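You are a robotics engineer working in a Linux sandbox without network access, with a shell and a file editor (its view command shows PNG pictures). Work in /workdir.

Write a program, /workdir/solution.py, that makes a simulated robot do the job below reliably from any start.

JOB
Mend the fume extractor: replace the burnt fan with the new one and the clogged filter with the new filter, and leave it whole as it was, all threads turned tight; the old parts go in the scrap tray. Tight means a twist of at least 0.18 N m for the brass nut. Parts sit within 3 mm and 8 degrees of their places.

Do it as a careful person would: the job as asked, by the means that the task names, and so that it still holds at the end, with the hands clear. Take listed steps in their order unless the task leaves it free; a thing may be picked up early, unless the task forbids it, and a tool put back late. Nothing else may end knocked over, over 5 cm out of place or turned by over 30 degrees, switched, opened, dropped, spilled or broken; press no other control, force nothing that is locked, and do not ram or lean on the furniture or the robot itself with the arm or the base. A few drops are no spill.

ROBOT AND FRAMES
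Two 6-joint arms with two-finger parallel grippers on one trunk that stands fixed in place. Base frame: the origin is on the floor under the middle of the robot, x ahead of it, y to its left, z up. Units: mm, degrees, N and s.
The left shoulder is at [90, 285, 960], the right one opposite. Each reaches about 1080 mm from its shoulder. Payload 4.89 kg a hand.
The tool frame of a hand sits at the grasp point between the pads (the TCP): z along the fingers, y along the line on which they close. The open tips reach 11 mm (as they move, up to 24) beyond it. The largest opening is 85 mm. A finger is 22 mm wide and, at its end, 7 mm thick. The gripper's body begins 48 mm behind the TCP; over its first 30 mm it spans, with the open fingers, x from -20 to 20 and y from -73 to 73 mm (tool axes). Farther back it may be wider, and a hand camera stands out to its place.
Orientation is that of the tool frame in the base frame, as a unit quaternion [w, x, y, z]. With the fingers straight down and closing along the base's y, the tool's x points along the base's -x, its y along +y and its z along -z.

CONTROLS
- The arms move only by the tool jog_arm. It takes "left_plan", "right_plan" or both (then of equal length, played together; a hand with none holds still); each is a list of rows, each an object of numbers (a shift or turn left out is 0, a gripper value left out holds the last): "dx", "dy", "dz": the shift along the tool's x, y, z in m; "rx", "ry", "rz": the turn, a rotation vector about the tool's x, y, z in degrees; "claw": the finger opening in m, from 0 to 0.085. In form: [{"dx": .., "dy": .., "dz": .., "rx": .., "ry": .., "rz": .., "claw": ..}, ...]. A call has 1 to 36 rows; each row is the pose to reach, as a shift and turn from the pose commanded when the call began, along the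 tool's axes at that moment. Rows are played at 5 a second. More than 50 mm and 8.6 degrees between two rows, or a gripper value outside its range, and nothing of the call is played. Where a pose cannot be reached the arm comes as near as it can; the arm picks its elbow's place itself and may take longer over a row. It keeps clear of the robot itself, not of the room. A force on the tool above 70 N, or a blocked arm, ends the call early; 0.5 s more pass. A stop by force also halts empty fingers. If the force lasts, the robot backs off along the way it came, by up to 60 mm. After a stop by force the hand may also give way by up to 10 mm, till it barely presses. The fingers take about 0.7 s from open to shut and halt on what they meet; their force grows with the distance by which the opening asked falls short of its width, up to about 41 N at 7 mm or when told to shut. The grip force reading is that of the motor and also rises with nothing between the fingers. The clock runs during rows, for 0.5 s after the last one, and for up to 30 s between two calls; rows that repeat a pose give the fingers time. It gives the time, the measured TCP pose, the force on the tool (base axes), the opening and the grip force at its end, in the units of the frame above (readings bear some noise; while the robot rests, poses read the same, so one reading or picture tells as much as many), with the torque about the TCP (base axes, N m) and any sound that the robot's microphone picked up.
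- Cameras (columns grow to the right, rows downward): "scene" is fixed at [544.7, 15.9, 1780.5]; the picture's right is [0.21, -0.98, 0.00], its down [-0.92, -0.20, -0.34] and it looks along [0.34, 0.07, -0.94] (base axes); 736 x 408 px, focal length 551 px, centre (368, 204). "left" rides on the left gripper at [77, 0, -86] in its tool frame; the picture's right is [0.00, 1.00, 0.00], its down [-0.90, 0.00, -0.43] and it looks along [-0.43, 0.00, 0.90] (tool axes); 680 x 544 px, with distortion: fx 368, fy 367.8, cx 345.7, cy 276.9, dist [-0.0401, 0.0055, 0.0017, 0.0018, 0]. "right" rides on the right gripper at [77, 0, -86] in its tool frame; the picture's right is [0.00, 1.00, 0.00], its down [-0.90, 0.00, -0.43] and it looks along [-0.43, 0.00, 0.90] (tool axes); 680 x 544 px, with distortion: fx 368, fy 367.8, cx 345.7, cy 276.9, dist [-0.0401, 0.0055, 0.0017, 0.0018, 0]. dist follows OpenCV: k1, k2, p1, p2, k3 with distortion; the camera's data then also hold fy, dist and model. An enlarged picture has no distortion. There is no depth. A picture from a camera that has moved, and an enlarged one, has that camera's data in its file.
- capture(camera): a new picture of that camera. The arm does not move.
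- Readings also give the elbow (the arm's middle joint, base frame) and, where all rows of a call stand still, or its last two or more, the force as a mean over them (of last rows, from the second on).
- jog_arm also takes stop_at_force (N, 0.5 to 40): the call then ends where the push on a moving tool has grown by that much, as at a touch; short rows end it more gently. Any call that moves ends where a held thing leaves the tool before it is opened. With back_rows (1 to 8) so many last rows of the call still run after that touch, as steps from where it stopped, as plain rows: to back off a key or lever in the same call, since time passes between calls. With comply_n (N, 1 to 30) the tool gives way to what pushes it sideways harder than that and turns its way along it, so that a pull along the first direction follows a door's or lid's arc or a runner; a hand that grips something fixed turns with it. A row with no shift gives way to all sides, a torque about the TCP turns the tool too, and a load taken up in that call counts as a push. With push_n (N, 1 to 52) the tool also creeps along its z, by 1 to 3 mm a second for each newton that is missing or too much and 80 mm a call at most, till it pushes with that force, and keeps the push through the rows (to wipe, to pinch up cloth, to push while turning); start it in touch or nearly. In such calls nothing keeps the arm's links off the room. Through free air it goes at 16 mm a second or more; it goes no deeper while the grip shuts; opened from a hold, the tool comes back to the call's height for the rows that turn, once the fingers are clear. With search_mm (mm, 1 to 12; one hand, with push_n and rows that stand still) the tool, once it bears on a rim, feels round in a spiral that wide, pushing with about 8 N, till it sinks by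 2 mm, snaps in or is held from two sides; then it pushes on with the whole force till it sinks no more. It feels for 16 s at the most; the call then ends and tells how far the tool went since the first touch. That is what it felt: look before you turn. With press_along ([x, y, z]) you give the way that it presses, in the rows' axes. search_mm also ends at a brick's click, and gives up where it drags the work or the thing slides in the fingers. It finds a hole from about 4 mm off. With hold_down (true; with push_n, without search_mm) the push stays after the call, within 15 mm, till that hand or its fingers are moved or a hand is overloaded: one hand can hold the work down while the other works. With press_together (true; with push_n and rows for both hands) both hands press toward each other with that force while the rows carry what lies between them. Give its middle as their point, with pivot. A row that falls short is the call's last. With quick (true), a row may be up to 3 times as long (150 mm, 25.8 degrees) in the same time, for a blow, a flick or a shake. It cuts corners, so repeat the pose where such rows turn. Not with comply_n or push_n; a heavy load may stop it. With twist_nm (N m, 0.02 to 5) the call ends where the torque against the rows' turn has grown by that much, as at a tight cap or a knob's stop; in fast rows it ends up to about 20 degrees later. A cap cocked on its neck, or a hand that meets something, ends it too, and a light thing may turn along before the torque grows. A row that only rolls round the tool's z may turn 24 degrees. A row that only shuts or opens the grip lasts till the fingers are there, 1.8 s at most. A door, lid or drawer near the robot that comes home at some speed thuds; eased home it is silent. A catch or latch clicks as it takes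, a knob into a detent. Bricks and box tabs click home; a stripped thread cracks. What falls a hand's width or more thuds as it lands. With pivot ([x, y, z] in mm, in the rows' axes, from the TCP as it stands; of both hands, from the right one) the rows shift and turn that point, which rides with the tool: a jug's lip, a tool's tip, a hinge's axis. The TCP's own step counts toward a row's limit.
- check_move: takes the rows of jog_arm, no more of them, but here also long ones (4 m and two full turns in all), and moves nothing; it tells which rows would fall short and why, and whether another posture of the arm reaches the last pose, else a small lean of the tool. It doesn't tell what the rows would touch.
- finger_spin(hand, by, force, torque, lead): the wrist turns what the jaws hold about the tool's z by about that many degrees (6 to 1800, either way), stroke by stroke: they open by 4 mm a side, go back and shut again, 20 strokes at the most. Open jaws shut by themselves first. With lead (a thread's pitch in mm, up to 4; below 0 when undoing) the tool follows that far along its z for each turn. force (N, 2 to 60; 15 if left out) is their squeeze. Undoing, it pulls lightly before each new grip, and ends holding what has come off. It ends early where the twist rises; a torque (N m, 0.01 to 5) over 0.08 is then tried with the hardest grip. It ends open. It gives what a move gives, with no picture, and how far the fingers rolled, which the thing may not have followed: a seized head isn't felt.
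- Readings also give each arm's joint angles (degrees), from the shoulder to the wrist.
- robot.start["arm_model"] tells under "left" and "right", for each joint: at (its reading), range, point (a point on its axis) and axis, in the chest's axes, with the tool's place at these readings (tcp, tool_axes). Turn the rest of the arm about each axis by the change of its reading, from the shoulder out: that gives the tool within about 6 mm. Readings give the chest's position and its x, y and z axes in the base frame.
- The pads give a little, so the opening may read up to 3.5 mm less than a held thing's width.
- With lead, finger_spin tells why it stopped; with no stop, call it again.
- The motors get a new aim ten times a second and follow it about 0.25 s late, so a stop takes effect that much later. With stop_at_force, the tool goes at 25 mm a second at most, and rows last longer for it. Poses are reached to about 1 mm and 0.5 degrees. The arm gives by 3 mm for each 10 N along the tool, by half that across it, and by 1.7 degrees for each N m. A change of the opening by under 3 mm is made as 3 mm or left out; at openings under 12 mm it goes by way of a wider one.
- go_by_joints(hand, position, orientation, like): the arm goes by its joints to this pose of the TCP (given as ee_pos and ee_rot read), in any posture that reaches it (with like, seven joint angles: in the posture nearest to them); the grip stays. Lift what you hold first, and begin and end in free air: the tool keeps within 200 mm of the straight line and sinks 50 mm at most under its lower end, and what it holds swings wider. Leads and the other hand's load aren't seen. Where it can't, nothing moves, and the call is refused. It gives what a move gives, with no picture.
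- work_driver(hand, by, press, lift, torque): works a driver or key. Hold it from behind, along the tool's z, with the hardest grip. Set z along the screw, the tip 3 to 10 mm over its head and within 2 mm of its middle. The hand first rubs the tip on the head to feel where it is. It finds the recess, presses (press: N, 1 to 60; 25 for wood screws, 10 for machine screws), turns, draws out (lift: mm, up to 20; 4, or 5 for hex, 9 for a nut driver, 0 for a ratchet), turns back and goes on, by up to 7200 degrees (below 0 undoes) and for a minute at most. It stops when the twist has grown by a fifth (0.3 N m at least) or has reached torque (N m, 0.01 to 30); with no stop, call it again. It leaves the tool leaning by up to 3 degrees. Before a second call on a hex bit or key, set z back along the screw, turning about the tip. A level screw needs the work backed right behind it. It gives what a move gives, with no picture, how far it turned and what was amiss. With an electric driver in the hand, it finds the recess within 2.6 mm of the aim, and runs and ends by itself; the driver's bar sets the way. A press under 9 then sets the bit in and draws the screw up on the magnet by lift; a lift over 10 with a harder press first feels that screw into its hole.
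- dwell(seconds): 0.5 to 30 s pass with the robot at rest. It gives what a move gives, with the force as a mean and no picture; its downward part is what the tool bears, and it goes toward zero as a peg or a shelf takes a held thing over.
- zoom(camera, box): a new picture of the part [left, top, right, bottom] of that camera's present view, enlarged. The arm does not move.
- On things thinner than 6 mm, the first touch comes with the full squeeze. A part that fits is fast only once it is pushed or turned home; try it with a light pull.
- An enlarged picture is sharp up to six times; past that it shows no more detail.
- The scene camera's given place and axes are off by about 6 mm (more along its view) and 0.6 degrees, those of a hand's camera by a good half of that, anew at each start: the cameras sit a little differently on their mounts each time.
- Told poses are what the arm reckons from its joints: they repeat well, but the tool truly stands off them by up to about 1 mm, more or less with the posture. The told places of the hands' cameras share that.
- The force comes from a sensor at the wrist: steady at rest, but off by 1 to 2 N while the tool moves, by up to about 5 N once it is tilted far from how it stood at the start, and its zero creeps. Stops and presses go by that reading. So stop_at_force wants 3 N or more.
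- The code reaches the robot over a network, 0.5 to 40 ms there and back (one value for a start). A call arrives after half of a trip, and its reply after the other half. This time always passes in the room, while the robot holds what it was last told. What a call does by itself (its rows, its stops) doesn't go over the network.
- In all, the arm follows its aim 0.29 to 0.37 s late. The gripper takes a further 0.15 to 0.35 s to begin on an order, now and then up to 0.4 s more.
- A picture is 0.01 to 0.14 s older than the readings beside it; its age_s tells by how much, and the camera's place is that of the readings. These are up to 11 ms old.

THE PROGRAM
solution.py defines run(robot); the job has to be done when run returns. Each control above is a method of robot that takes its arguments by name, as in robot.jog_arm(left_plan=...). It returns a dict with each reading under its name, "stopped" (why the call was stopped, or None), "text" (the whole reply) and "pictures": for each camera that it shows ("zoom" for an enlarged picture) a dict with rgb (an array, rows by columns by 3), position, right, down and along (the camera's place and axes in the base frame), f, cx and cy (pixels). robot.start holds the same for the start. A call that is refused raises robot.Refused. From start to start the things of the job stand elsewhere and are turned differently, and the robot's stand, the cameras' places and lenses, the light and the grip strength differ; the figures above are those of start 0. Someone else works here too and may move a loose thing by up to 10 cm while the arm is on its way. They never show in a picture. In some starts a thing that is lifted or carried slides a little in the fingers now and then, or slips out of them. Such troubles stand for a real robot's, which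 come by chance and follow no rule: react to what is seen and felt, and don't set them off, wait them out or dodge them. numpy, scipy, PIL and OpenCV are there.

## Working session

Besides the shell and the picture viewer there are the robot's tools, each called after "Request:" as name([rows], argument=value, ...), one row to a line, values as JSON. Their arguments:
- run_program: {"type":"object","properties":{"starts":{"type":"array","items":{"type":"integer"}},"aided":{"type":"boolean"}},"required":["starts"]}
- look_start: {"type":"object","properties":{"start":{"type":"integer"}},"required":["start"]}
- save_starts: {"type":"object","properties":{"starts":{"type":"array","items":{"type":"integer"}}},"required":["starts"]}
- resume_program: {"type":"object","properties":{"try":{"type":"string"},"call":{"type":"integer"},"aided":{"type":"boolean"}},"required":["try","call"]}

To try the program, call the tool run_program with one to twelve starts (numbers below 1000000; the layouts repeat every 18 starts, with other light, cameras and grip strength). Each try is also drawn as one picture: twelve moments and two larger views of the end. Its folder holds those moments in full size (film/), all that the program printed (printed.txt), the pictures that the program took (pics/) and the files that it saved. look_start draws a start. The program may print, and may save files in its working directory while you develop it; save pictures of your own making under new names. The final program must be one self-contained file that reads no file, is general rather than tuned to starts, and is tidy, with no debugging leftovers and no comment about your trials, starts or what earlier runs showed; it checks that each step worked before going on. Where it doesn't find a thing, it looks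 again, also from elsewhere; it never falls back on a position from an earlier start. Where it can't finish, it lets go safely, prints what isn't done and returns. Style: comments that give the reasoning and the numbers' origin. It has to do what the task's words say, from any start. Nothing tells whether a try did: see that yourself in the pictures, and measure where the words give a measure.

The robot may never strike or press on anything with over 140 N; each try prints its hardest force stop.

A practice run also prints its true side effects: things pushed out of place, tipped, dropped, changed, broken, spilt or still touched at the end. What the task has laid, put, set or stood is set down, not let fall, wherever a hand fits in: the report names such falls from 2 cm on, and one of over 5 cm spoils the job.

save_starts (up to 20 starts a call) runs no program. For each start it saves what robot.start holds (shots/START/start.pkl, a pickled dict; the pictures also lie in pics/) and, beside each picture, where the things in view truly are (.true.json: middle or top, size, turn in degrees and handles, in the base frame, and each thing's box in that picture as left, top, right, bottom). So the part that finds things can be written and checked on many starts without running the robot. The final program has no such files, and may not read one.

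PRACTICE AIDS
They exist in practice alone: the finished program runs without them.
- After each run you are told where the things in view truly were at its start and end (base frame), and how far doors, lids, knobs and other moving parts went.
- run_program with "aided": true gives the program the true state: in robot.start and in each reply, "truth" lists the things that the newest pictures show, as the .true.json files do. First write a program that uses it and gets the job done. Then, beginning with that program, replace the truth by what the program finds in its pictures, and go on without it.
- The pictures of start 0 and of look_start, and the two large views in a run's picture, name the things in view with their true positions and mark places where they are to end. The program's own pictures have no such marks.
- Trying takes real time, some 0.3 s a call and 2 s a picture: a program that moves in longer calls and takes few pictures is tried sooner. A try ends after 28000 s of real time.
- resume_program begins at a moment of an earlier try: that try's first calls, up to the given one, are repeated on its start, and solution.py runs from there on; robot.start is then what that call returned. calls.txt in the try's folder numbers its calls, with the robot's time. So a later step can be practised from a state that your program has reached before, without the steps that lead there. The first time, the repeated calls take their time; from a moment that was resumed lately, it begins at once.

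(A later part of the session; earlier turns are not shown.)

```bash
cd /workdir && cat src/40_arm.py src/60_plan.py
```

```text
# ----------------------------------------------------------------------------
# An arm with its gripper and camera.
# ----------------------------------------------------------------------------

class Setback(Exception):
    """A step went wrong in a way that looking again and repeating it can mend."""


class GiveUp(Exception):
    """A step failed too often."""


def tip_of(opening):
    """How far the finger tips reach past the TCP. They swing on 57.5 mm links,
    from 11 mm when open to 24 mm when nearly shut."""
    return np.sqrt(57.5 ** 2 - (opening / 2 - 5.5) ** 2) - 33


def finger_boxes(opening):
    """Pad, finger back and knuckle of both fingers as (low, high) corners, tool frame."""
    tip, y = tip_of(opening), opening / 2
    one = [((-11, y, tip - 38), (11, y + 7.5, tip)),
           ((-8, y + 7, tip - 46), (8, y + 15, tip - 5)),
           ((-18, y + 4, -60), (18, y + 34, tip - 43))]
    return one + [((a[0], -b[1], a[2]), (b[0], -a[1], b[2])) for a, b in one]


@functools.lru_cache(maxsize=None)
def hand_points(opening):
    """Points over the fingers, and over the gripper's body, the wrist and the camera."""
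    rest = [((-20, -73, -100), (20, 73, -48)), ((-55, -40, -290), (45, 40, -83)), ((40, -18, -130), (100, 18, -80))]
    return np.vstack([box_points(*box, 6) for box in finger_boxes(opening)] + [box_points(*box, 16) for box in rest])


Posture = collections.namedtuple("Posture", "stretch roll")
FULL_STRETCH = 817.0    # upper arm and forearm in line, from the arm model
ROLL_LIMIT = 168.0      # the last joint ends at 175 degrees


class Arm:
    def __init__(self, robot, side):
        self.robot, self.side = robot, side
        self.shift = np.zeros(3)    # added to its readings so that both arms agree
        self.take(robot.start)
        self.aim = self.T       # jog rows count from the pose last commanded
        self.held = self.took_at = None
        model = robot.start["arm_model"][side]
        point, axis = np.array(model["point"]), np.array(model["axis"])
        self.base = robot.start["chest position"] + point[0]
        self.offset = (point[6] - point[0]) @ axis[1]
        self.mount = inv(self.T) @ camera_pose(robot.start["pictures"][side])
        self.told_mount = self.mount

    def take(self, reply):
        """Keep this arm's readings from a reply."""
        w, x, y, z = reply[self.side + "_ee_rot"]
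        self.T = pose(reply[self.side + "_ee_pos"] + self.shift, Rotation.from_quat([x, y, z, w]).as_rotvec(degrees=True))
        self.opening = reply[self.side + "_gripper_width"]
        self.reply, self.stop = reply, reply["stopped"] or ""

    def move_frame(self, by):
        self.shift, self.T, self.aim = self.shift + by, shifted(self.T, by), shifted(self.aim, by)

    def posture(self, T):
        """How far the arm is stretched and its last joint rolled at a tool pose.

        By the arm model the wrist lies 242 mm behind the TCP, a fixed offset beside
        the arm's plane and 100 mm from the forearm's end."""
        wrist = T[:3, 3] - 242 * T[:3, 2] - self.base
        heading = np.arctan2(wrist[1], wrist[0]) - np.arcsin(self.offset / max(norm(wrist[:2]), 140))
        across = np.array([-np.sin(heading), np.cos(heading), 0])
        forearm_end = wrist - self.offset * across - 100 * unit(np.cross(T[:3, 2], across))
        return Posture(norm(forearm_end), np.degrees(np.arctan2(across @ T[:3, 0], across @ T[:3, 1])))

    def reaches(self, T, spare=6.0):
        stretch, roll = self.posture(T)
        return 330 < stretch < FULL_STRETCH - spare and abs(roll) < ROLL_LIMIT

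    def eased(self, T, spare=5.0):
        """T, leant outward just enough to come within reach; a degree gains 4.5 mm."""
        outward = unit((T[:3, 3] - self.base) * (1, 1, 0))
        for _ in range(40):
            if self.posture(T).stretch < FULL_STRETCH - spare:
                break
            T = nudged(T, np.concatenate([np.zeros(3), 0.3 * np.cross(outward, Z)]))
        return T

    def between(self, A, B, step):
        """Poses on the straight way from A to B, rolling the way round that the wrist allows."""
        swings = [swing(-Z, T[:3, 2]) for T in (A, B)]
        yaws = [yaw_of(pose(turn=-s) @ T @ pose(turn=180 * Y)) for s, T in zip(swings, (A, B))]
        roll = self.posture(A).roll - self.posture(B).roll
        turn = roll + wrap(yaws[1] - yaws[0] - roll)
        # Rows may turn 8.6 degrees; the easing below makes the middle ones 1.3 times the mean.
        count = int(1.3 * max(distance(A, B) / step, (abs(turn) + norm(swings[1] - swings[0])) / 8)) + 1
        share = np.arange(1, count + 1) / count
        share -= 0.3 * np.sin(2 * np.pi * share) / (2 * np.pi)
        return [pose((1 - s) * A[:3, 3] + s * B[:3, 3], (1 - s) * swings[0] + s * swings[1])
                @ pointing_down((0, 0, 0), yaws[0] + s * turn) for s in share]

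    def play(self, poses, opening=None, **options):
        """One jog through poses. Tells whether it ran to its end."""
        rows = []
        for T in poses:
            step = inv(self.aim) @ T
            values = np.concatenate([step[:3, 3] / 1000, turn_of(step)]).tolist()
            rows.append(dict(zip(("dx", "dy", "dz", "rx", "ry", "rz"), values)))
            if opening is not None:
                rows[-1]["claw"] = min(opening, 85) / 1000
        self.take(self.robot.jog_arm(**{self.side + "_plan": rows}, **options))
        whole = not self.stop and "out of reach" not in self.reply["text"]
        self.aim = poses[-1] if whole and "push_n" not in options else self.T
        if self.held and ("left the tool" in self.stop or self.opening < self.held.shape.size[1] - 6):
            thing = self.let_go()
            thing.lost = thing.fell = True
            raise Setback(f"the {thing.name} slipped out of the fingers")
        return whole

    def hold(self, thing):
        self.held, self.took_at = thing, self.aim
        thing.rest_on(self)

    def let_go(self):
        thing, self.held = self.held, None
        thing.rest_on(None)
        return thing

    def go(self, *targets, step=40.0, opening=None, guard=None):
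        """Move through targets; with guard (N), stop at a touch. Tells whether it arrived."""
        poses = [self.aim]
        for target in targets:
            poses += self.between(poses[-1], target, step)
        poses = poses[1:] + [poses[-1]] * 2
        options = {"stop_at_force": guard} if guard else {}
        # Twenty rows turn less than half a turn, so their rotation vectors stay unique.
        for first in range(0, len(poses), 20):
            if not self.play(poses[first:first + 20], opening, **options):
                if not guard:
                    raise Setback(f"the {self.side} arm did not arrive: {self.stop or 'out of reach'}")
                return False
        return True

    def creep(self, target, up, heights):
        """Come down to target in steps, learning by how much the arm misses its aim.

        Each move lands with a steady bias and 0.25 mm of scatter, so each corrects a
        part. Returns the aim that gives target, or None after a touch."""
        aim = target
        for height in heights:
            if not self.go(shifted(aim, height * up), step=5, guard=5):
                return None
            miss = shifted(target, height * up)[:3, 3] - self.T[:3, 3]
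            aim = shifted(aim, 0.55 * np.clip(miss, -1.5, 1.5))
        return aim

    def grip(self, opening):
        self.play([self.aim] * 2, opening)

    def spin(self, **options):
        """Turn what is between the fingers. Returns the reply's text."""
        self.take(self.robot.finger_spin(hand=self.side, **options))
        self.aim = self.T
        return self.reply["text"]

    def look(self):
        """A picture from the hand, with the fingers masked."""
        picture = self.robot.capture(camera=self.side)["pictures"][self.side]
        # The camera's told axes have one more decimal than the tool's quaternion.
        tool = camera_pose(picture) @ inv(self.told_mount)
        tool[:3, 3] = self.T[:3, 3]
        fingers = [box_points(np.subtract(low, 1.5), np.add(high, 1.5), 999) for low, high in finger_boxes(self.opening)]
        return View(picture, tool, self.mount).covering([apply(tool, corners) for corners in fingers])

    def viewpoint(self, point, turn, away):
        """The tool pose, turned like turn, that has point in the clear part of its
        picture, 12 degrees off the camera's axis on the side away from the fingers."""
        seen = apply(self.mount, away * np.array([0, -0.21, 0.98]))
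        return shifted(turn, point - apply(turn, seen))


# ----------------------------------------------------------------------------
# Planning: which hand takes a thing how, and where it puts it.
# Costs are rough: a degree of lean counts 0.5, a stop on the mat 30.
# ----------------------------------------------------------------------------

class Goal(collections.namedtuple("Goal", "parent local cost")):
    """A place for a thing, in the frame of the case, of the tray or (None) of the base."""

    @property
    def T(self):
        return self.local if self.parent is None else self.parent.T @ self.local


Plan = collections.namedtuple("Plan", "cost arm grasp opening")     # grasp: the tool in the thing's frame
LEANS = [0] + [side * lean for lean in (5, 10, 17, 25, 35, 45, 55) for side in (-1, 1)]
TIP_GAP = 2.2       # mm between the finger tips and what the thing lies on


def way_out(tool):
    """The direction nearest to upward in which open fingers slide off what they straddle."""
    return unit(Z - tool[2, 1] * tool[:3, 1])


class Planner:
    def __init__(self, bench):
        self.bench = bench
        self.mishaps = []       # (arm, tool pose) of those in the present step

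    def rise_to_clear(self, thing, T):
        """How far a thing at T must rise to be free of the studs, or the fan of its pins."""
        top = PIN_TOP if thing in (self.bench.old_fan, self.bench.new_fan) else STUD_TOP
        return top + thing.shape.half[2] - (inv(self.bench.case.T) @ T)[2, 3]

    def grasps(self, thing):
        """Ways to take a thing across its width, as (cost, tool pose), as deep as can be:
        a part that slides a little in the fingers is then still held."""
        shape, T = thing.shape, thing.T
        width = shape.size[1]
        if shape.round and tilt_of(T) > 10:
            T = T @ pose(turn=np.degrees(np.arctan2(T[2, 1], T[2, 0])) * Z)
        pads = np.vstack([box_points(*box, 999) for box in finger_boxes(width)[::3]])
        axis = np.abs(T[2, :3]).argmax()
        face = T[:3, axis] * np.sign(T[2, axis])
        planes = [(face, face @ T[:3, 3] - shape.half[axis]), (Z, self.bench.floor)]
        for turn, lean, slide in itertools.product(shape.turns, LEANS, (0, -15, 15, -30, 30)[:5 if shape.two_faced else 1]):
            close = (T @ turn)[:3, 1]
            if abs(close[2]) > 0.6:
                continue
            tool, down = np.eye(4), unit(close[2] * close - Z)
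            tool[:3, :3] = np.array([np.cross(close, down), close, down]).T
            tool = shifted(tool @ pose(turn=lean * Y) @ pose(-tip_of(width) * Z), apply(T, slide * X))
            depth = min((apply(tool, pads) @ normal - level - TIP_GAP).min() / max(-tool[:3, 2] @ normal, 0.1)
                        for normal, level in planes)
            for less in (0, 4, 8):
                if min(depth, 10) - less > 4.5 - shape.half[axis]:
                    yield 0.3 * abs(slide) + 2 * less, tool @ pose((min(depth, 10) - less) * Z)

    def reach_cost(self, arm, tool, rise):
        """Cost of a tool pose, and of rising from it, for the arm; a little lean may make up reach."""
        lean = angle(tool[:3, 2], -Z)
        stretch, roll = arm.posture(shifted(tool, rise * Z))
        if lean > 58 or not 330 < stretch < FULL_STRETCH + 2 or abs(roll) > ROLL_LIMIT - 8:
            return np.inf
        # An attitude in which things keep going wrong is shunned ever more.
        wrong = sum(other is arm and norm(T[:3, :3] - tool[:3, :3]) < 0.7 for other, T in self.mishaps)
        return (0.5 * lean + 0.1 * max(stretch - 780, 0) + 0.6 * max(stretch - 805, 0)
                + 0.1 * max(abs(roll) - 130, 0) + 4 * wrong * (wrong - 1))

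    def room_cost(self, thing, T, tool, opening):
        """Cost of the open hand's nearness to things, at a thing at T and on the way to it."""
        points = apply(tool, hand_points(opening))
        own = min(thing.shape.gaps(apply(inv(T), points)))
        gaps = self.bench.gaps(np.vstack([points + back * way_out(tool) for back in (0, 20, 40)]), thing)
        if min(gaps.min(), own, points[:, 2].min() - self.bench.floor) < 0.8:
            return np.inf
        # Beside the mat stand things of unknown shape.
        height, beside = points[:, 2] - self.bench.floor, -self.bench.inside_mat(points)
        beside -= np.select([height < 45, height < 95], [0, 45], np.inf)
        return 2 * np.maximum(6 - gaps, 0).sum() + 0.4 * max(beside.max(), 0)

    def best_goal(self, arm, thing, grasp, goals, limit=np.inf):
        """The cheapest goal for a thing so held, as (cost, goal, opening to let go with)."""
        width, options, best = round(thing.shape.size[1]), [], (limit, None, None)
        for goal in goals:
            rise = self.rise_to_clear(thing, goal.T) + 4 if goal.parent is self.bench.case else 20
            turn = norm((goal.T @ inv(thing.T))[:3, :3] - np.eye(3))
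            options.append((goal.cost + turn + self.reach_cost(arm, goal.T @ grasp, rise), goal))
        for cost, goal in sorted(options, key=lambda option: option[0]):
            for opening, extra in ((width + 10, 0), (width + 5, 3)):
                if cost + extra < best[0]:
                    total = cost + extra + self.room_cost(thing, goal.T, goal.T @ grasp, opening)
                    best = min(best, (total, goal, opening), key=lambda option: option[0])
        return best

    def best_grasp(self, thing, goals):
        bench, width, options = self.bench, round(thing.shape.size[1]), []
        rise = self.rise_to_clear(thing, thing.T) + 4 if thing.parent is bench.case else 20
        for (cost, tool), arm in itertools.product(self.grasps(thing), bench.arms):
            cost += self.reach_cost(arm, tool, rise) + 4 * (arm is not bench.active)
            options.append((cost + 0.5 * norm(tool[:3, :3] - arm.aim[:3, :3]), arm, tool))
        best, least = Plan(np.inf, None, None, None), min((goal.cost for goal in goals), default=np.inf)
        for cost, arm, tool in sorted(options, key=lambda option: option[0]):
            if cost + least >= best.cost:
                break
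            extra, opening = min((more + self.room_cost(thing, thing.T, tool, width + gap), width + gap)
                                 for gap, more in ((12, 0), (5, 6)))
            grasp = inv(thing.T) @ tool
            if cost + extra + least < best.cost:
                rest, goal, _ = self.best_goal(arm, thing, grasp, goals, best.cost - cost - extra)
                if goal:
                    best = Plan(cost + extra + rest, arm, grasp, opening)
        return best

    # --- Goals ---

    def seats(self, thing):
        """Its place on the case. Parts that were on it go back the way round they were."""
        turns = thing.shape.turns[:1] if thing in (self.bench.duct, self.bench.grille) else thing.shape.turns
        return [Goal(self.bench.case, thing.seat @ turn, 0) for turn in turns]

    def tray_places(self, thing):
        """Lengthwise in either end of the tray, so that both old parts lie flat side by side."""
        tray, half = self.bench.tray, thing.shape.half
        goals = []
        for end, margin, turn in itertools.product((-1, 1), (8, 14, 22, 32, 44), thing.shape.turns):
            goal = Goal(tray, pose((end * (100 - half[0] - margin), 0, half[2] - 8)) @ turn, 0.3 * margin)
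            if self.bench.gaps(apply(shifted(goal.T, 6 * Z), box_points(-half, half, 8)), thing).min() > 4:
                goals.append(goal)
        return goals

    def mat_places(self, thing, cost=0.0):
        """Free places on the mat, near by, with room for fingers and in reach of both hands."""
        bench, shape = self.bench, thing.shape
        # What has gone missing may yet be where it was last seen.
        others = [t for t in bench.things if t is not thing]
        steps = np.arange(-405, 406, 15.0)
        spots = apply(bench.case.T, np.stack(np.meshgrid(steps, steps, [-10]), -1).reshape(-1, 3))
        spots = spots[bench.inside_mat(spots) > shape.half[1]]
        goals = []
        for yaw in (0, 90)[:1 + shape.two_faced]:
            turn = pose(turn=(yaw_of(bench.case.T) + yaw) * Z)
            half = shape.half * (1, 1, 0)
            outline = spots[:, None] + apply(turn, box_points(-half, half, 12))
            edge = bench.inside_mat(outline).min(1)
            gap = np.min([box_distance(apply(inv(t.T), outline), -t.shape.half, t.shape.half).min(1)
                          for t in others], axis=0)
            far = np.array([np.maximum(norm(spots[:, :2] - arm.base[:2], axis=1) - 870, 0) for arm in bench.arms])
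            costs = (0.03 * norm(spots - thing.T[:3, 3], axis=1) + 0.3 * np.maximum(40 - gap, 0)
                     + 0.3 * np.maximum(35 - edge, 0) + 0.1 * far.max(0))
            costs[(gap < 15) | (edge < 8)] = np.inf
            # The three best, and for each arm the best that it surely reaches.
            for beyond in (0, 0, 0, *far):
                k = (costs + 10 * beyond).argmin()
                if np.isfinite(costs[k]):
                    goals += [Goal(None, at_height(shifted(T, spots[k]), bench.floor + height), cost + costs[k] + extra)
                              for T, height, extra in self.attitudes(thing, turn)]
                    costs[norm(spots - spots[k], axis=1) < 60] = np.inf
        return goals

    def attitudes(self, thing, turn):
        """How a thing may be set on the mat, as (attitude, height, cost): upright, or on its
        side if it is upside down, since one grip turns it a quarter turn at most."""
        shape = thing.shape
        upright = [(turn @ each, shape.half[2], 0) for each in shape.turns]
        if tilt_of(thing.T) < 120:
            return upright
        return [(turn @ pose(turn=yaw * Z) @ pose(turn=90 * X) @ each, shape.half[1], 0)
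                for yaw in (0, 90, 180, 270) for each in shape.turns]
```

```bash
cd /workdir && cat src/50_bench.py
```

```text
# ----------------------------------------------------------------------------
# The bench: where things are, how the hands get about, and how they look.
# ----------------------------------------------------------------------------

class Thing:
    """A thing of the job. Its pose rides with what it rests on: a hand, the case or nothing."""

    def __init__(self, name, shape, seat=None):
        self.name, self.shape = name, shape
        self.seat = None if seat is None else pose(seat)    # its place in the case's frame
        self.parent = self.local = None
        self.lost = True
        self.fell = False

    @property
    def T(self):
        return self.local if self.parent is None else self.parent.T @ self.local

    @T.setter
    def T(self, T):
        self.local = T if self.parent is None else inv(self.parent.T) @ T
        self.lost = False

    def rest_on(self, parent):
        T, self.parent = self.T, parent
        self.T = T


FIRST_GUESS = np.array([750.0, 0, 760])     # a bench top in front of the robot; only to aim the first look
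CELL = 4.0                                  # mm, of the map of the mat


class Bench:
    def __init__(self, robot):
        self.robot = robot
        self.arms = [Arm(robot, side) for side in ("left", "right")]
        self.active = None
        # Seats: the case's top is 18 mm over its middle, and the parts stack up from there.
        self.case = Thing("case", case_shape())
        self.old_fan = Thing("burnt fan", fan_shape("brown", "brown"), 28 * Z)
        self.new_fan = Thing("new fan", fan_shape("blue", "black"), 28 * Z)
        self.duct = Thing("duct", plate_shape(14, "yellow", bore=43.7), 45 * Z)
        self.old_filter = Thing("clogged filter", plate_shape(16, "tan"), 60 * Z)
        self.new_filter = Thing("new filter", plate_shape(16, "white"), 60 * Z)
        self.grille = Thing("grille", plate_shape(10, "teal"), 73 * Z)
        self.nuts = [Thing(name, nut_shape(), (x, 0, 85.5))
                     for name, x in (("first nut", STUD_SPAN), ("second nut", -STUD_SPAN))]
        self.tray = Thing("scrap tray", tray_shape())
        self.stack = [self.old_fan, self.duct, self.old_filter, self.grille] + self.nuts
        for thing in self.stack:
            thing.parent, thing.local = self.case, thing.seat
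        self.things = [self.case, self.tray, self.new_filter, self.new_fan] + self.stack
        self.floor = FIRST_GUESS[2]     # the mat's height
        self.mat = self.mat_corner = None
        self.surveyed = False

    def known(self, *but):
        return [t for t in self.things if not t.lost and t not in but and not (t.parent is self.case and self.case.lost)]

    def carrier(self):
        """The arm that holds something, if any."""
        return next((arm for arm in self.arms if arm.held), None)

    # --- Getting about ---

    def gaps(self, points, *but):
        """The least distance of points from each solid that comes near them."""
        gaps = [99.0]
        for thing in self.known(*but):
            local = apply(inv(thing.T), points)
            local = local[norm(local, axis=1) < thing.shape.reach + 40]
            if len(local):
                gaps += thing.shape.gaps(local)
        return np.array(gaps)

    def headroom(self, points):
        """The least height of points over things that are not of the job. Close by the mat
        these stand up to 40 mm high, like batteries, farther off up to 90 mm, like a bottle."""
        far = self.mat is not None and self.inside_mat(points) < -45
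        return (points[:, 2] - self.floor - np.where(far, 90, 40)).min()

    def use(self, arm):
        """One hand works at a time; the other waits out of its way."""
        if self.active not in (None, arm):
            self.withdraw(self.active)
        self.active = arm

    def withdraw(self, arm):
        home = pointing_down(arm.base + (420, np.sign(arm.base[1]) * 40, 140))
        self.travel(arm, home)
        self.active = None

    def travel(self, arm, target, opening=None):
        """Go up, across and down, as low as clears all things by 12 mm: what slips out then falls least."""
        points = np.vstack([hand_points(width) for width in {round(arm.opening), opening or round(arm.opening)}])
        if arm.held:
            half = arm.held.shape.half
            points = np.vstack([points, apply(arm.held.local, box_points(-half, half, 6))])

        def clearance(poses):
            cloud = np.vstack([apply(T, points) for T in poses])
            return min(self.gaps(cloud, arm.held).min(), self.headroom(cloud))

        ends = [arm.aim, target]
        short = distance(*ends) < 25 and norm(turn_of(inv(arm.aim) @ target)) < 20
        needed = min(12, clearance(ends) - 1) if short else 12
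        low = min(T[2, 3] for T in ends)
        for level in np.arange(low, low + 260, 6):
            A, B = (arm.eased(at_height(T, level)) if T[2, 3] < level else T for T in ends)
            if clearance([A] + arm.between(A, B, 20)) >= needed:
                break
        step = 25 if arm.held else 40
        if A is not ends[0]:
            arm.go(A, step=step)
        arm.go(B, step=step, opening=opening)
        if B is not target and not arm.go(target, guard=10):
            arm.go(B)
            raise Setback("something was in the hand's way")

    # --- Looking ---

    def viewpoints(self, arm, point, away, tilts=(0, 12, 24)):
        """The tool poses in reach and above all things from which a hand sees point."""
        leans = [tilt * np.array([np.cos(a), np.sin(a), 0]) for tilt in tilts
                 for a in np.radians(range(0, 360, 45) if tilt else [0])]
        poses = [arm.viewpoint(point, pose(turn=lean) @ pointing_down((0, 0, 0), yaw), away)
                 for lean in leans for yaw in range(-180, 180, 20)]
        poses = [T for T in poses if arm.reaches(T, 15) and abs(arm.posture(T).roll) < 150]
        return [T for T in poses if self.headroom(apply(T, hand_points(85)[::3])) > 20]

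    def look_at(self, point, away, unlike=()):
        """A picture of point from the handiest side that differs from the earlier views unlike."""
        def cost(choice):
            arm, T = choice
            sight = (T @ arm.mount)[:3, 3] - point
            likeness = sum(max(0, 35 - angle(sight, view.T[:3, 3] - point)) for view in unlike)
            return (angle(T[:3, 2], -Z) + 0.08 * abs(arm.posture(T).roll - arm.posture(arm.aim).roll)
                    + 15 * (arm is not self.active) + 2 * likeness)

        # A loaded hand is not sent away; it does the looking itself.
        arms = [self.carrier()] if self.carrier() else self.arms
        choices = [(arm, T) for arm in arms for T in self.viewpoints(arm, point, away)]
        for arm, T in sorted(choices, key=cost):
            if self.gaps(apply(T, hand_points(85)), arm.held).min() > (50 if arm.held else 20):
                self.use(arm)
                self.travel(arm, T, opening=None if arm.held else 85)
                return arm.look()
        return None

    def overview(self):
        """A picture from the fixed camera, with the hands out of its way."""
        for arm in self.arms:
            if not self.carrier():
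                self.withdraw(arm)
        picture = self.robot.capture(camera="scene")["pictures"]["scene"]
        return View(picture, camera_pose(picture), np.eye(4))

    def clear_view(self, thing, T, view):
        return view.past(thing.shape, T, [(t.shape, t.T) for t in self.known(thing, self.tray)])

    def track(self, thing, view, ways=LEVEL):
        """Is the thing still about where it was? If so, its pose is brought up to date."""
        if thing is self.case and self.track_by_top(view):
            return True
        view = self.clear_view(thing, thing.T, view)
        fit = search(thing.shape, scattered(thing.T, 3, 2.5, ways), [view], ways)
        if good(fit) and thing.seat is not None and thing.parent is None:
            # A loose part may have tipped; then a free fit matches clearly more.
            free = search(thing.shape, scattered(fit.T, 2, 6), [view])
            if free.count > 1.2 * fit.count and angle(free.T[:3, 2], fit.T[:3, 2]) > 3 + thing.shape.slight_tilt:
                return False
        # Few edges are enough to bear out a place that is expected anyway.
        there = good(fit) or fit.share > 0.7 and fit.count > 24 and distance(fit.T, thing.T) < 1.5
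        if there:
            thing.T = thing.shape.alike(fit.T, thing.T)
        return there

    def track_by_top(self, view):
        """From close by a plate hides most of the case. So the case is taken to have moved
        with the plate, and the play of the holes is then taken out by what edges of it show."""
        case, plate = self.case, self.top_plate()
        if plate is None:
            return False
        fit = search(plate.shape, scattered(plate.T, 3, 2.5, LEVEL), [self.clear_view(plate, plate.T, view)], LEVEL)
        if not good(fit):
            return False
        T = plate.shape.alike(fit.T, plate.T) @ inv(plate.local)
        fit = refine(case.shape, T, [self.clear_view(case, T, view)], LEVEL)
        case.T = fit.T if fit.share > 0.55 else T
        return True

    def tray_in_place(self, view):
        """From close by too little of the tray shows to measure it. But its colour
        must show in the place where it was, and not in a band round that."""
        tray = self.tray
        view = view.covering([apply(t.T, t.shape.corners) for t in self.known(tray) if distance(t.T, tray.T) < 150])
        half = tray.shape.half * (1, 1, 0)
        spots = box_points(-half - (30, 30, 0), half + (30, 30, 0), 3) + tray.shape.half * Z
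        uv = view.project(apply(tray.T, spots))
        red = pick_pixels(view.colour(tray.shape.colour), uv)
        inside = view.shows(uv) & (box_distance(spots[:, :2], -half[:2], half[:2]) < -5)
        outside = view.covering([apply(tray.T, 1.05 * tray.shape.corners)]).shows(uv)
        return red[inside].sum() > 0.3 * inside.sum() and red[outside].sum() < 0.1 * inside.sum()

    def spot(self, thing, view, near, radius, tumbled):
        """Likely fits of a thing in one picture: lying on the mat, or tumbled anywhere."""
        shape, rng = thing.shape, np.random.default_rng(0)
        # What is known to be something else is left out. A tumbled thing may lie on
        # another, so then only those of its own colour are.
        others = [t for t in self.known(thing) if not tumbled or t.shape.colour == shape.colour and t is not self.case]
        bare = view.covering([apply(t.T, t.shape.corners) for t in others])

        def rests(tip, doubt, rise):
            poses = [pose(turn=(tip + rng.normal(0, doubt)) * X) @ pose(turn=rng.choice([0, 90]) * Z) for _ in range(200)]
            return np.array([at_height(T, self.floor - apply(T, shape.corners)[:, 2].min() + rise()) for T in poses])

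        if tumbled:
            tips = (0,) if shape.two_faced else (0, 45, 90, 180)
            kinds = [(rests(0, 25, lambda: rng.uniform(-12, 100)), FREE)]
            kinds += [(rests(tip, 3, lambda: rng.choice([0, 0, 0, -12, 4, 36, 70, 96])), FREE) for tip in tips]
        else:
            kinds = [(rests(0, 0, lambda: 0), UPRIGHT)]
            kinds += [(rests(0, 14, lambda: -6), FREE)] * (thing.seat is not None)
        fits = []
        for poses, ways in kinds:
            seeds = colour_seeds(shape, bare, poses, near, radius + 60 * tumbled, 12000)
            seeds = seeds[self.inside_mat(seeds[:, :3, 3]) > -70]
            if len(seeds):
                fits.append(search(shape, seeds, [view], ways))
        return [fit for fit in fits if fit.share > 0.5 and fit.count > 35 and fit.colour > 0.4
                and -25 < fit.T[2, 3] - self.floor < 150
                and all(distance(fit.T, t.T) > 12 for t in self.known(thing))]

    def confirm(self, thing, rough):
        """Measure a thing near a rough pose from two sides. Tells whether it is there."""
        shape, views = thing.shape, []
        for _ in range(2):
            view = self.look_at(rough[:3, 3], 150 + shape.reach, unlike=views)
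            if view is None:
                return False
            views.append(self.clear_view(thing, rough, view))
        seeds = np.concatenate([scattered(rough, 3, 5), scattered(rough, 12, 10, count=3000)])
        if thing.seat is None:      # the case and the tray can only stand on the mat
            seeds = np.array([at_height(levelled(T), self.floor + shape.half[2]) for T in seeds])
        fit = search(shape, seeds, views, LEVEL if thing.seat is None else FREE)
        if fit.T is None:
            return False
        T = shape.alike(fit.T, np.eye(4))
        if 0.1 < tilt_of(T) < 15:
            flat = refine(shape, levelled(T), views, UPRIGHT)
            fit = flat if flat.count > (0.7 if tilt_of(T) < shape.slight_tilt else 0.92) * fit.count else fit
        if good(fit):
            thing.T = shape.alike(fit.T, np.eye(4) if thing.local is None else levelled(thing.T))
        return good(fit)

    def lookouts(self, near):
        """Ever wider looks for something that should be near a point: (view, radius to search)."""
        seen = []
        for _ in range(3):
            seen.append(self.look_at(near, 300, unlike=[view for view in seen if view]))
            yield seen[-1], 200
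        yield self.overview(), 600
        for dx, dy in itertools.product((-80, 100), (0, 200, -200, 400, -400)):
            yield self.look_at(np.append(FIRST_GUESS[:2] + (dx, dy), self.floor), 340), 900

    def hunt(self, thing, near=None, first=()):
        """Find a thing that is not where it was, or not yet known; first are pictures at hand."""
        if thing is self.case and self.top()[0] is not thing.shape:
            return self.find_extractor(thing.T[:3, 3], 2, self.lookouts(thing.T[:3, 3]))
        near = np.append((thing.T[:3, 3] if near is None else near)[:2], self.floor)
        if thing.local is not None:
            thing.rest_on(None)
        thing.lost = True

        def found(fits):
            best = sorted(fits, key=lambda fit: -fit.share * fit.count)[:2]
            return any(self.confirm(thing, fit.T) for fit in best)

        if found([fit for view in first for fit in self.spot(thing, view, near, 600, False)]):
            return
        for view, radius in self.lookouts(near):
            for tumbled in (False, True)[:1 + (thing.seat is not None)]:
                if view and found(self.spot(thing, view, near, radius, tumbled)):
                    return
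        raise GiveUp(f"the {thing.name} is nowhere to be seen")

    def review(self):
        """Check that each loose thing still lies where it did; one picture serves for several."""
        view = None
        for thing in sorted(self.known(), key=lambda thing: thing.T[1, 3]):
            if thing.parent in (None, self.tray) and not (view and self.track(thing, view)):
                view = self.look_at(thing.T[:3, 3], 220 + thing.shape.reach)
                thing.lost = not (view and self.track(thing, view))

    def top_plate(self):
        plates = [thing for thing in self.things if thing.parent is self.case and thing.shape.two_faced]
        return max(plates, key=lambda thing: thing.seat[2, 3], default=None)

    def top(self):
        """What shows best of the extractor, its topmost plate or else the case, and its place in the case."""
        plate = self.top_plate()
        if plate is None:
            return self.case.shape, np.eye(4)
        nuts = [(nut.shape, (nut.local - plate.seat)[:3, 3]) for nut in self.nuts if nut.parent is self.case]
        return top_shape(plate.shape, nuts), plate.seat

    def find_extractor(self, near, doubt, looks):
        """Find the case by what is on top of it; its height is near's within doubt mm."""
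        shape, seat = self.top()

        def spot(view, near, radius):
            rests = np.array([pose((0, 0, near[2] + dz)) for dz in np.linspace(-doubt, doubt, 9)])
            seeds = colour_seeds(shape, view, rests, near, radius, 20000) if view else []
            return search(shape, seeds, [view], UPRIGHT) if len(seeds) else NO_FIT

        near = near + seat[:3, 3]
        for view, radius in looks:
            far = spot(view, near, radius)
            if far.share > 0.4 and abs(far.T[2, 3] - near[2]) < 2 * doubt + 10:
                close = spot(self.look_at(far.T[:3, 3], 270), far.T[:3, 3], 100)
                if good(close):
                    T = levelled(close.T) @ inv(seat)
                    if self.case.local is not None:
                        T = at_height(shape.alike(T, self.case.T), self.case.T[2, 3])
                    self.case.T = T
                    return
        raise GiveUp("the extractor is nowhere to be seen")

    # --- The first survey ---

    def survey(self):
        """Find the extractor, calibrate both hands' cameras on it, then find the rest."""
        guess = FIRST_GUESS + self.case.shape.half[2] * Z
        self.find_extractor(guess, 40, itertools.chain([(self.overview(), 600)], self.lookouts(guess)))
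        for thing in self.stack:
            thing.lost = False
        first, second = sorted(self.arms, key=lambda arm: arm is not self.active)
        self.case.T = self.calibrate(first)
        self.floor = self.case.T[2, 3] - self.case.shape.half[2]
        middle, along = np.append(self.case.T[:2, 3], self.floor), self.case.T[:3, 0]
        along = along * np.sign(along @ (first.base - second.base))
        views = [self.look_at(middle + offset * along, 320) for offset in (0, 170, 300)]
        second.move_frame(self.case.T[:3, 3] - self.calibrate(second)[:3, 3])
        views += [self.look_at(middle - offset * along, 320) for offset in (50, 260)]
        views = [view for view in views if view]
        self.map_mat(views)
        for thing in (self.tray, self.new_filter, self.new_fan):
            self.hunt(thing, middle, views)
        self.map_mat(views)
        self.surveyed = True

    def calibrate(self, arm):
        """Look at the extractor out of six unlike attitudes. Returns the case's pose by this arm."""
        self.use(arm)
        choices = [T for T in self.viewpoints(arm, self.grille.T[:3, 3], 185)
                   if self.gaps(apply(T, hand_points(85))).min() > 25]
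        top, seat = self.top()
        parts = [(top, seat), (self.case.shape, np.eye(4))]
        chosen, sightings = [], []
        for _ in range(3):
            for _ in range(6):
                chosen.append(max(choices, key=lambda T: min(
                    [norm(T[:3, :3] - C[:3, :3]) + 1.5 * norm(T[:3, 2] - C[:3, 2]) for C in chosen]
                    or [arm.posture(T).roll])))
            for T in sorted(chosen[-6:], key=lambda T: arm.posture(T).roll):
                self.travel(arm, T, opening=85)
                view = arm.look()
                fit = search(top, scattered(self.grille.T, 5, 2, UPRIGHT, 3000), [view], UPRIGHT)
                if good(fit):
                    case = top.alike(fit.T, self.grille.T) @ inv(seat)
                    beside = view.past(self.case.shape, case, [(t.shape, case @ t.seat) for t in self.stack])
                    sightings.append(([view, beside], case))
            if len(sightings) >= 5:
                mount, T, share = solve_mount(arm.mount, parts, sightings)
                if share > 0.6:
                    arm.mount = mount
                    return T
        raise GiveUp(f"the {arm.side} camera's pictures of the extractor do not agree")

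    def map_mat(self, views):
        """How far each place round the case lies inside the grey mat."""
        steps = np.arange(-130, 131) * CELL
        self.mat_corner = self.case.T[:2, 3] + steps[0]
        grid = np.stack(np.meshgrid(steps, steps, [0], indexing="ij"), -1)[:, :, 0]
        grid += np.append(self.case.T[:2, 3], self.floor)
        votes = np.zeros(grid.shape[:2])
        for view in views:
            view = view.covering([apply(t.T, 1.05 * t.shape.corners) for t in self.known()])
            uv = view.project(grid)
            seen = view.shows(uv) & (norm(grid - view.T[:3, 3], axis=-1) < 600)
            votes += seen * (2 * pick_pixels(view.colour("grey"), uv) - 1)
        mat = votes > 0
        for thing in self.known():
            half = thing.shape.half[:2]
            mat |= (votes == 0) & (box_distance(apply(inv(levelled(thing.T)), grid)[..., :2], -half, half) < 40)
        # Closing takes out the lettering and shadows, opening the links to other grey things.
        mat = cv2.morphologyEx(mat.astype(np.uint8), cv2.MORPH_CLOSE, np.ones((3, 3)))
        mat = cv2.morphologyEx(mat, cv2.MORPH_OPEN, np.ones((13, 13)))
        labels = cv2.connectedComponents(mat, connectivity=4)[1]
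        mat *= labels == labels[130, 130]
        self.mat = CELL * (cv2.distanceTransform(mat, cv2.DIST_L2, 5) - cv2.distanceTransform(1 - mat, cv2.DIST_L2, 5))

    def inside_mat(self, points):
        """Negative outside it."""
        return pick_pixels(self.mat, ((points[..., :2] - self.mat_corner) / CELL)[..., ::-1])
```

```bash
cd /workdir && cat src/70_job.py
```

```text
# ----------------------------------------------------------------------------
# The job.
# ----------------------------------------------------------------------------

PITCH = 1.0                 # mm, of the M6 studs
TWISTS = 0.3, 0.25, 0.22    # N m, over the 0.18 asked; the lower ones are for pads that slip sooner
NUT_DOWN = 2.5              # mm over its seat; a picture tells a nut's height to about 1.5
IN_HAND = np.array([1, 0.3, 1, 0.1, 1, 0.1])    # flat pads leave two shifts and one turn open
UP_DOWN = np.array([0.1, 0.1, 1, 1e-3, 1e-3, 1e-3])


class Job:
    def __init__(self, robot):
        self.bench = Bench(robot)
        self.planner = Planner(self.bench)

    # --- What holds ---

    def off_seat(self, thing):
        """How far a part is from its place on the case: sideways, upward, and in degrees."""
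        T = thing.shape.alike(inv(self.bench.case.T @ thing.seat) @ thing.T, np.eye(4))
        return norm(T[:2, 3]), T[2, 3], tilt_of(T) if thing in self.bench.nuts else norm(turn_of(T))

    def seated(self, thing):
        """In its place; for a nut, on its stud as far as the thread's start, 6 mm over its seat."""
        aside, above, turned = self.off_seat(thing)
        return aside < 2.5 and -2.5 < above < (9 if thing in self.bench.nuts else 1.8) and turned < 5

    def on_a_stud(self, nut):
        x, y, z = (inv(self.bench.case.T) @ nut.T)[:3, 3]
        return np.hypot(abs(x) - STUD_SPAN, y) < 3 and 80 < z < 96 and tilt_of(nut.T) < 10

    def in_tray(self, thing):
        corners = apply(inv(self.bench.tray.T) @ thing.T, thing.shape.corners)
        return (np.abs(corners[:, :2]) < self.bench.tray.shape.half[:2]).all() and corners[:, 2].min() < -4

    def on_mat(self, thing):
        corners = apply(thing.T, thing.shape.corners)
        return (abs(corners[:, 2].min() - self.bench.floor) < 3 and tilt_of(thing.T) < 5
                and self.bench.inside_mat(corners).min() > 0 and not self.in_tray(thing))

    # --- Looking before acting ---

    def miss(self, thing):
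        thing.lost = True
        raise Setback(f"the {thing.name} is not where it was")

    def expect(self, thing, view, ways=LEVEL):
        if not (view and self.bench.track(thing, view, ways)):
            self.miss(thing)

    def check_place(self, thing, view):
        """Bring a lying thing's pose up to date, and first that of the case if it is on it."""
        if thing.parent is self.bench.case:
            self.expect(self.bench.case, view)
        if thing.parent is self.bench.case and thing in self.bench.nuts:
            x, _, z = thing.local[:3, 3]
            thing.local = pose((np.sign(x) * STUD_SPAN, 0, z))
            self.expect(thing, view, UP_DOWN)
        else:
            self.expect(thing, view)

    def check_grip(self, arm, view):
        """Measure how the held thing sits in the fingers; it may have slid toward their tips."""
        thing = arm.held
        # A nut is too small to show its distance, so it is taken to be where it was gripped, sideways.
        ways = np.array([0.08, 0.3, 1, 0.1, 0.2, 1e-3]) if thing.shape.round else IN_HAND
        seeds = np.concatenate([scattered(shifted(thing.local, slid * Z), 1.5, 2, ways, 200) for slid in (0, 4, 8, 12)])
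        fit = search(thing.shape, seeds, [view.from_tool()], ways)
        if not good(fit):
            fit = search(thing.shape, scattered(thing.local, thing.shape.reach / 4, 18, IN_HAND, 6000), [view.from_tool()], IN_HAND)
        if not good(fit):
            raise Setback(f"the {thing.name} does not show in the fingers")
        thing.local = thing.shape.alike(fit.T, thing.local)

    # --- Taking ---

    def pick(self, thing, goals):
        """Take a thing so that it can reach one of its goals."""
        bench = self.bench
        for _ in range(3):
            plan = self.planner.best_grasp(thing, goals())
            if plan.arm is None:
                raise Setback(f"no grip on the {thing.name} is free")
            arm, before = plan.arm, thing.T
            bench.use(arm)
            up = way_out(thing.T @ plan.grasp)
            bench.travel(arm, arm.eased(shifted(thing.T @ plan.grasp, 38 * up)), plan.opening)
            self.check_place(thing, arm.look())
            if distance(before, thing.T) < 3:
                break
        self.straddle(arm, thing, plan.grasp, up)
        arm.grip(0)
        if not -4.5 < arm.opening - thing.shape.size[1] < 2.5:
            arm.grip(plan.opening + 4)
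            thing.lost = True
            raise Setback(f"the fingers shut on something else than the {thing.name}")
        rise = self.planner.rise_to_clear(thing, thing.T) + 6 if thing.parent is bench.case else 15
        arm.hold(thing)
        self.lift(arm, rise)

    def straddle(self, arm, thing, grasp, up):
        """Lower the open fingers round a thing, and look once more that it is still there."""
        for heights in ((28, 12, 6, 2), (2,)):
            aim = arm.creep(arm.eased(thing.T @ grasp), up, heights)
            if aim is None or not arm.go(aim, step=5, guard=5):
                thing.lost = True
                raise Setback(f"the fingers touched something beside the {thing.name}")
            self.check_place(thing, arm.look())
            if distance(arm.T, thing.T @ grasp) < 1.0:
                return

    def lift(self, arm, rise):
        """Straight up, and gently: the case weighs only about 6 N."""
        if not arm.go(arm.eased(shifted(arm.aim, rise * Z)), step=5, guard=6):
            raise Setback(f"the {arm.held.name} catches as it is lifted")
        self.check_grip(arm, arm.look())

    def reach_for_nut(self, nut):
        """Set open fingers round a nut on its stud, their axis on the stud's."""
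        bench = self.bench
        # The tips end 4 mm under the nut's middle: past the head, yet clear of the grille.
        position = nut.T[:3, 3] + (tip_of(26) - 4) * Z
        arm = min(bench.arms, key=lambda arm: max(arm.posture(pointing_down(position + 8 * Z)).stretch, 790)
                  + 3 * (arm is not bench.active))
        bench.use(arm)
        roll = arm.posture(arm.aim).roll
        yaw = arm.posture(pointing_down(position)).roll - np.clip(roll, -150, 150)
        # The hand rises with the nut, up to 4 mm in one go, and must stay in reach.
        tool = shifted(arm.eased(pointing_down(position + 4 * Z, yaw), spare=4), -4 * Z)
        tool = shifted(tool, (position - (tip_of(26) - 7) * Z - apply(tool, (tip_of(26) - 7) * Z)) * (1, 1, 0))
        grasp = inv(nut.T) @ tool
        if distance(arm.T, tool) > 10:
            bench.travel(arm, arm.eased(shifted(tool, 32 * Z)), 38)
            self.check_place(nut, arm.look())
            self.straddle(arm, nut, grasp, Z)
        else:
            arm.go(tool, opening=38)
            self.check_place(nut, arm.look())
            aim = arm.creep(nut.T @ grasp, Z, (5, 2.5))
            if aim is None or not arm.go(aim, step=5, guard=5):
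                raise Setback(f"the fingers touched something beside the {nut.name}")
        return arm

    def unscrew(self, nut):
        """Turn a nut till it comes off; a call of finger_spin makes two or three turns."""
        for _ in range(8):
            arm = self.reach_for_nut(nut)
            in_hand = inv(arm.T) @ nut.T
            text = arm.spin(by=-1800, force=30, lead=-PITCH)
            if "come off" in text and arm.opening > 20:
                arm.hold(nut)
                nut.local = in_hand
                arm.grip(0)
                return self.lift(arm, max(self.planner.rise_to_clear(nut, nut.T), 0) + 5)
            arm.grip(38)
            self.check_place(nut, arm.look())
        raise GiveUp(f"the {nut.name} does not come off")

    # --- Putting ---

    def put(self, arm, goals):
        """Bring the held thing to the best of the goals and let go of it there."""
        thing = arm.held
        _, goal, opening = self.planner.best_goal(arm, thing, inv(thing.local), goals)
        if goal is None:
            raise Setback(f"the {thing.name} cannot be put anywhere as it is held")
        if goal.parent is self.bench.case:
            self.fit_on(arm, goal)
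        else:
            self.set_down(arm, goal)
        self.release(arm, opening, goal.parent)
        view = arm.look()
        if goal.parent is self.bench.case and thing not in self.bench.nuts:
            self.expect(self.bench.case, view)
        self.check_place(thing, view)

    def release(self, arm, opening, parent=None):
        arm.let_go().rest_on(parent)
        arm.grip(opening)
        arm.go(arm.eased(shifted(arm.aim, 25 * way_out(arm.aim))), step=10)

    def set_down(self, arm, goal):
        """Lower the held thing till it bears on the mat or the tray's floor."""
        thing = arm.held
        self.bench.travel(arm, arm.eased(shifted(goal.T, 30 * Z) @ inv(thing.local)))
        view = arm.look()
        self.check_grip(arm, view)
        if goal.parent and not self.bench.tray_in_place(view):
            self.miss(goal.parent)
        tool = goal.T @ inv(thing.local)
        arm.go(shifted(tool, 26 * Z), step=10)
        touched = not arm.go(shifted(tool, -5 * Z), step=4, guard=4)
        self.check_grip(arm, arm.look())
        if not touched or thing.T[2, 3] > goal.T[2, 3] + 4:
            arm.go(shifted(arm.aim, 25 * Z), step=10)
            raise Setback(f"the {thing.name} did not come to rest where it should")
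        thing.T, thing.fell = shifted(goal.T, (thing.T - goal.T)[:3, 3] * (1, 1, 0)), False

    def fit_on(self, arm, goal):
        """Thread the held part onto its studs or pins; the holes leave about a millimetre.

        One picture shows both the part and the case, so the arm's own errors drop out."""
        thing, bench = arm.held, self.bench
        entry = self.planner.rise_to_clear(thing, goal.T)
        for attempt in range(7):
            bench.travel(arm, arm.eased(shifted(goal.T, (entry + 13) * Z) @ inv(thing.local)))
            view = arm.look()
            self.check_grip(arm, view)
            self.expect(bench.case, view)
            # After two misses, feel 0.8 mm round the measured place.
            aside = apply(pose(turn=144 * attempt * Z), 0.8 * X) * (attempt > 1)
            aim = arm.creep(arm.eased(shifted(goal.T, entry * Z + aside) @ inv(thing.local)), Z, (9, 6, 3))
            if aim is not None:
                # A nut sinks only as far as the thread's start, 6 mm over its seat.
                depth = entry + (-3 if thing in bench.nuts else 3.5)
                arm.go(shifted(aim, -depth * Z), step=3, guard=9)
                view = arm.look()
                self.check_grip(arm, view)
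                bench.track(bench.case, view)
                if self.seated(thing):
                    return
            self.lift(arm, max(self.planner.rise_to_clear(thing, thing.T), 0) + 6)
        raise Setback(f"the {thing.name} does not go on")

    def tighten(self, nut):
        """Run a nut down and turn it tight. It is tight when it is down and a fresh grip
        meets the full twist again at once: within 15 degrees, the thread's last 0.1 N m."""
        twists, was_stiff = list(TWISTS), False
        for _ in range(12):
            arm = self.reach_for_nut(nut)
            # Pads that slip on a seated nut walk the case, so they turn little more than is left.
            before = self.off_seat(nut)[1]
            by = float(np.clip(360 * before / PITCH + 180, 360, 1800))
            stiff = "torque asked" in arm.spin(by=by, force=15, lead=PITCH, torque=twists[0])
            rolled = abs(arm.reply["fingers rolled"])
            arm.grip(38)
            self.check_place(nut, arm.look())
            above = self.off_seat(nut)[1]
            if stiff and was_stiff and rolled < 15:
                if above < NUT_DOWN:
                    return
                self.unscrew(nut)
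                raise Setback(f"the {nut.name} went stiff before it was down")
            if not stiff and above < NUT_DOWN and before - above < 0.3 * PITCH * rolled / 360:
                twists = twists[1:] or twists
            was_stiff = stiff
        raise GiveUp(f"the {nut.name} does not come tight")

    # --- Mending mishaps ---

    def on_studs(self, thing):
        return self.off_seat(thing)[0] < 4 and self.planner.rise_to_clear(thing, thing.T) > 1

    def unload(self, arm):
        """Set down what the hand holds by feel alone: back on the studs if it is on them,
        else on the mat, or failing that where it was taken from."""
        bench, thing = self.bench, arm.held
        opening = round(thing.shape.size[1]) + 10
        if not self.on_studs(thing):
            goal = self.planner.best_goal(arm, thing, inv(thing.local), self.planner.mat_places(thing))[1]
            bench.travel(arm, arm.eased(shifted(goal.T @ inv(thing.local) if goal else arm.took_at, 50 * Z)))
        arm.go(at_height(arm.aim, bench.floor + 12), step=4, guard=4)
        self.release(arm, opening)
        thing.lost = True

    def find_lost(self):
        bench = self.bench
        for thing in bench.things:
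            if thing.lost:
                bench.hunt(thing)
                if thing.seat is not None and (self.seated(thing) or thing in bench.nuts and self.on_a_stud(thing)):
                    thing.rest_on(bench.case)

    def recover(self, again):
        """After a setback: empty the hand and find what is missing. When it comes again,
        something else may have been moved into the way, so all things are looked at."""
        bench, arm = self.bench, self.bench.active
        if arm and arm.held:
            if not self.on_studs(arm.held) and (bench.case.lost or bench.tray.lost):
                self.find_lost()
                if not again:
                    return      # only the goal had moved; the load is carried on to it
            self.unload(arm)
        elif arm:
            if arm.opening < 15:
                arm.grip(20)
            arm.go(arm.eased(shifted(arm.aim, 25 * way_out(arm.aim))), step=10)
        if bench.surveyed:
            self.find_lost()
            if again:
                bench.review()
                self.find_lost()

    def insist(self, step):
        """Do a step, and after each setback mend what went wrong and do it again."""
        self.planner.mishaps.clear()
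        for attempt in range(12):
            try:
                if attempt:
                    self.recover(again=attempt > 1)
                return step()
            except (Setback, self.bench.robot.Refused) as setback:
                print(f"Trying again: {setback}.")
                self.planner.mishaps += [(arm, arm.aim) for arm in self.bench.arms if arm is self.bench.active]
        raise GiveUp("it went wrong twelve times")

    def abandon(self):
        """Leave the work with empty hands, as far as the arms still obey."""
        bench = self.bench
        with contextlib.suppress(Setback, bench.robot.Refused):
            if bench.carrier():
                self.unload(bench.carrier())
            self.clear_hands()

    # --- The steps. Each can be repeated, and does only what is still to do. ---

    def bring(self, thing, goals):
        """Carry a thing to one of its goals, or to the mat where one grip cannot do it."""
        def either():
            return goals(thing) + self.planner.mat_places(thing, cost=30)

        if not self.bench.carrier():
            if thing in self.bench.nuts and self.on_a_stud(thing):
                self.unscrew(thing)
            else:
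                self.pick(thing, either)
        self.put(self.bench.carrier(), either())

    def move_until(self, done, thing, goals):
        for _ in range(4):
            if done(thing):
                return
            self.bring(thing, goals)
        raise Setback(f"the {thing.name} is not there yet")

    def park(self, thing):
        self.move_until(self.on_mat, thing, self.planner.mat_places)

    def scrap(self, thing):
        """A part that fell into the tray is set down properly, if the fingers can get round it."""
        places = self.planner.tray_places
        if thing.fell and self.in_tray(thing) and self.planner.best_grasp(thing, places(thing)).arm:
            self.bring(thing, places)
        self.move_until(self.in_tray, thing, places)

    def fit(self, thing):
        self.move_until(self.seated, thing, self.planner.seats)

    def screw_on(self, nut):
        self.fit(nut)
        self.tighten(nut)

    def check_scrap(self):
        """Someone may have moved the tray or what is in it since."""
        bench = self.bench
        for thing in (bench.old_filter, bench.old_fan):
            self.scrap(thing)
        view = bench.look_at(bench.tray.T[:3, 3], 280)
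        for thing in (bench.tray, bench.old_filter, bench.old_fan):
            self.expect(thing, view)
            if thing is not bench.tray and not self.in_tray(thing):
                raise Setback(f"the {thing.name} is out of the tray")

    def clear_hands(self):
        for arm in self.bench.arms:
            self.bench.withdraw(arm)

    def steps(self):
        """Take the stack apart from the top, and build it up again as the poster shows it."""
        bench = self.bench
        first, second = bench.nuts
        moves = [("take off", self.park, first), ("take off", self.park, second),
                 ("take off", self.park, bench.grille), ("scrap", self.scrap, bench.old_filter),
                 ("take off", self.park, bench.duct), ("scrap", self.scrap, bench.old_fan),
                 ("put on", self.fit, bench.new_fan), ("put on", self.fit, bench.duct),
                 ("put on", self.fit, bench.new_filter), ("put on", self.fit, bench.grille),
                 ("screw on", self.screw_on, first), ("screw on", self.screw_on, second)]
        return [("find the parts", bench.survey),
                *((f"{verb} the {thing.name}", functools.partial(move, thing)) for verb, move, thing in moves),
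                ("check the scrap tray", self.check_scrap), ("clear the hands", self.clear_hands)]


def run(robot):
    job = Job(robot)
    steps = job.steps()
    for k, (_, step) in enumerate(steps):
        try:
            job.insist(step)
        except GiveUp as reason:
            job.abandon()
            print(f"Stopped, since {reason}. Not done: {', '.join(name for name, _ in steps[k:])}.")
            return
    print("The extractor is mended.")
```

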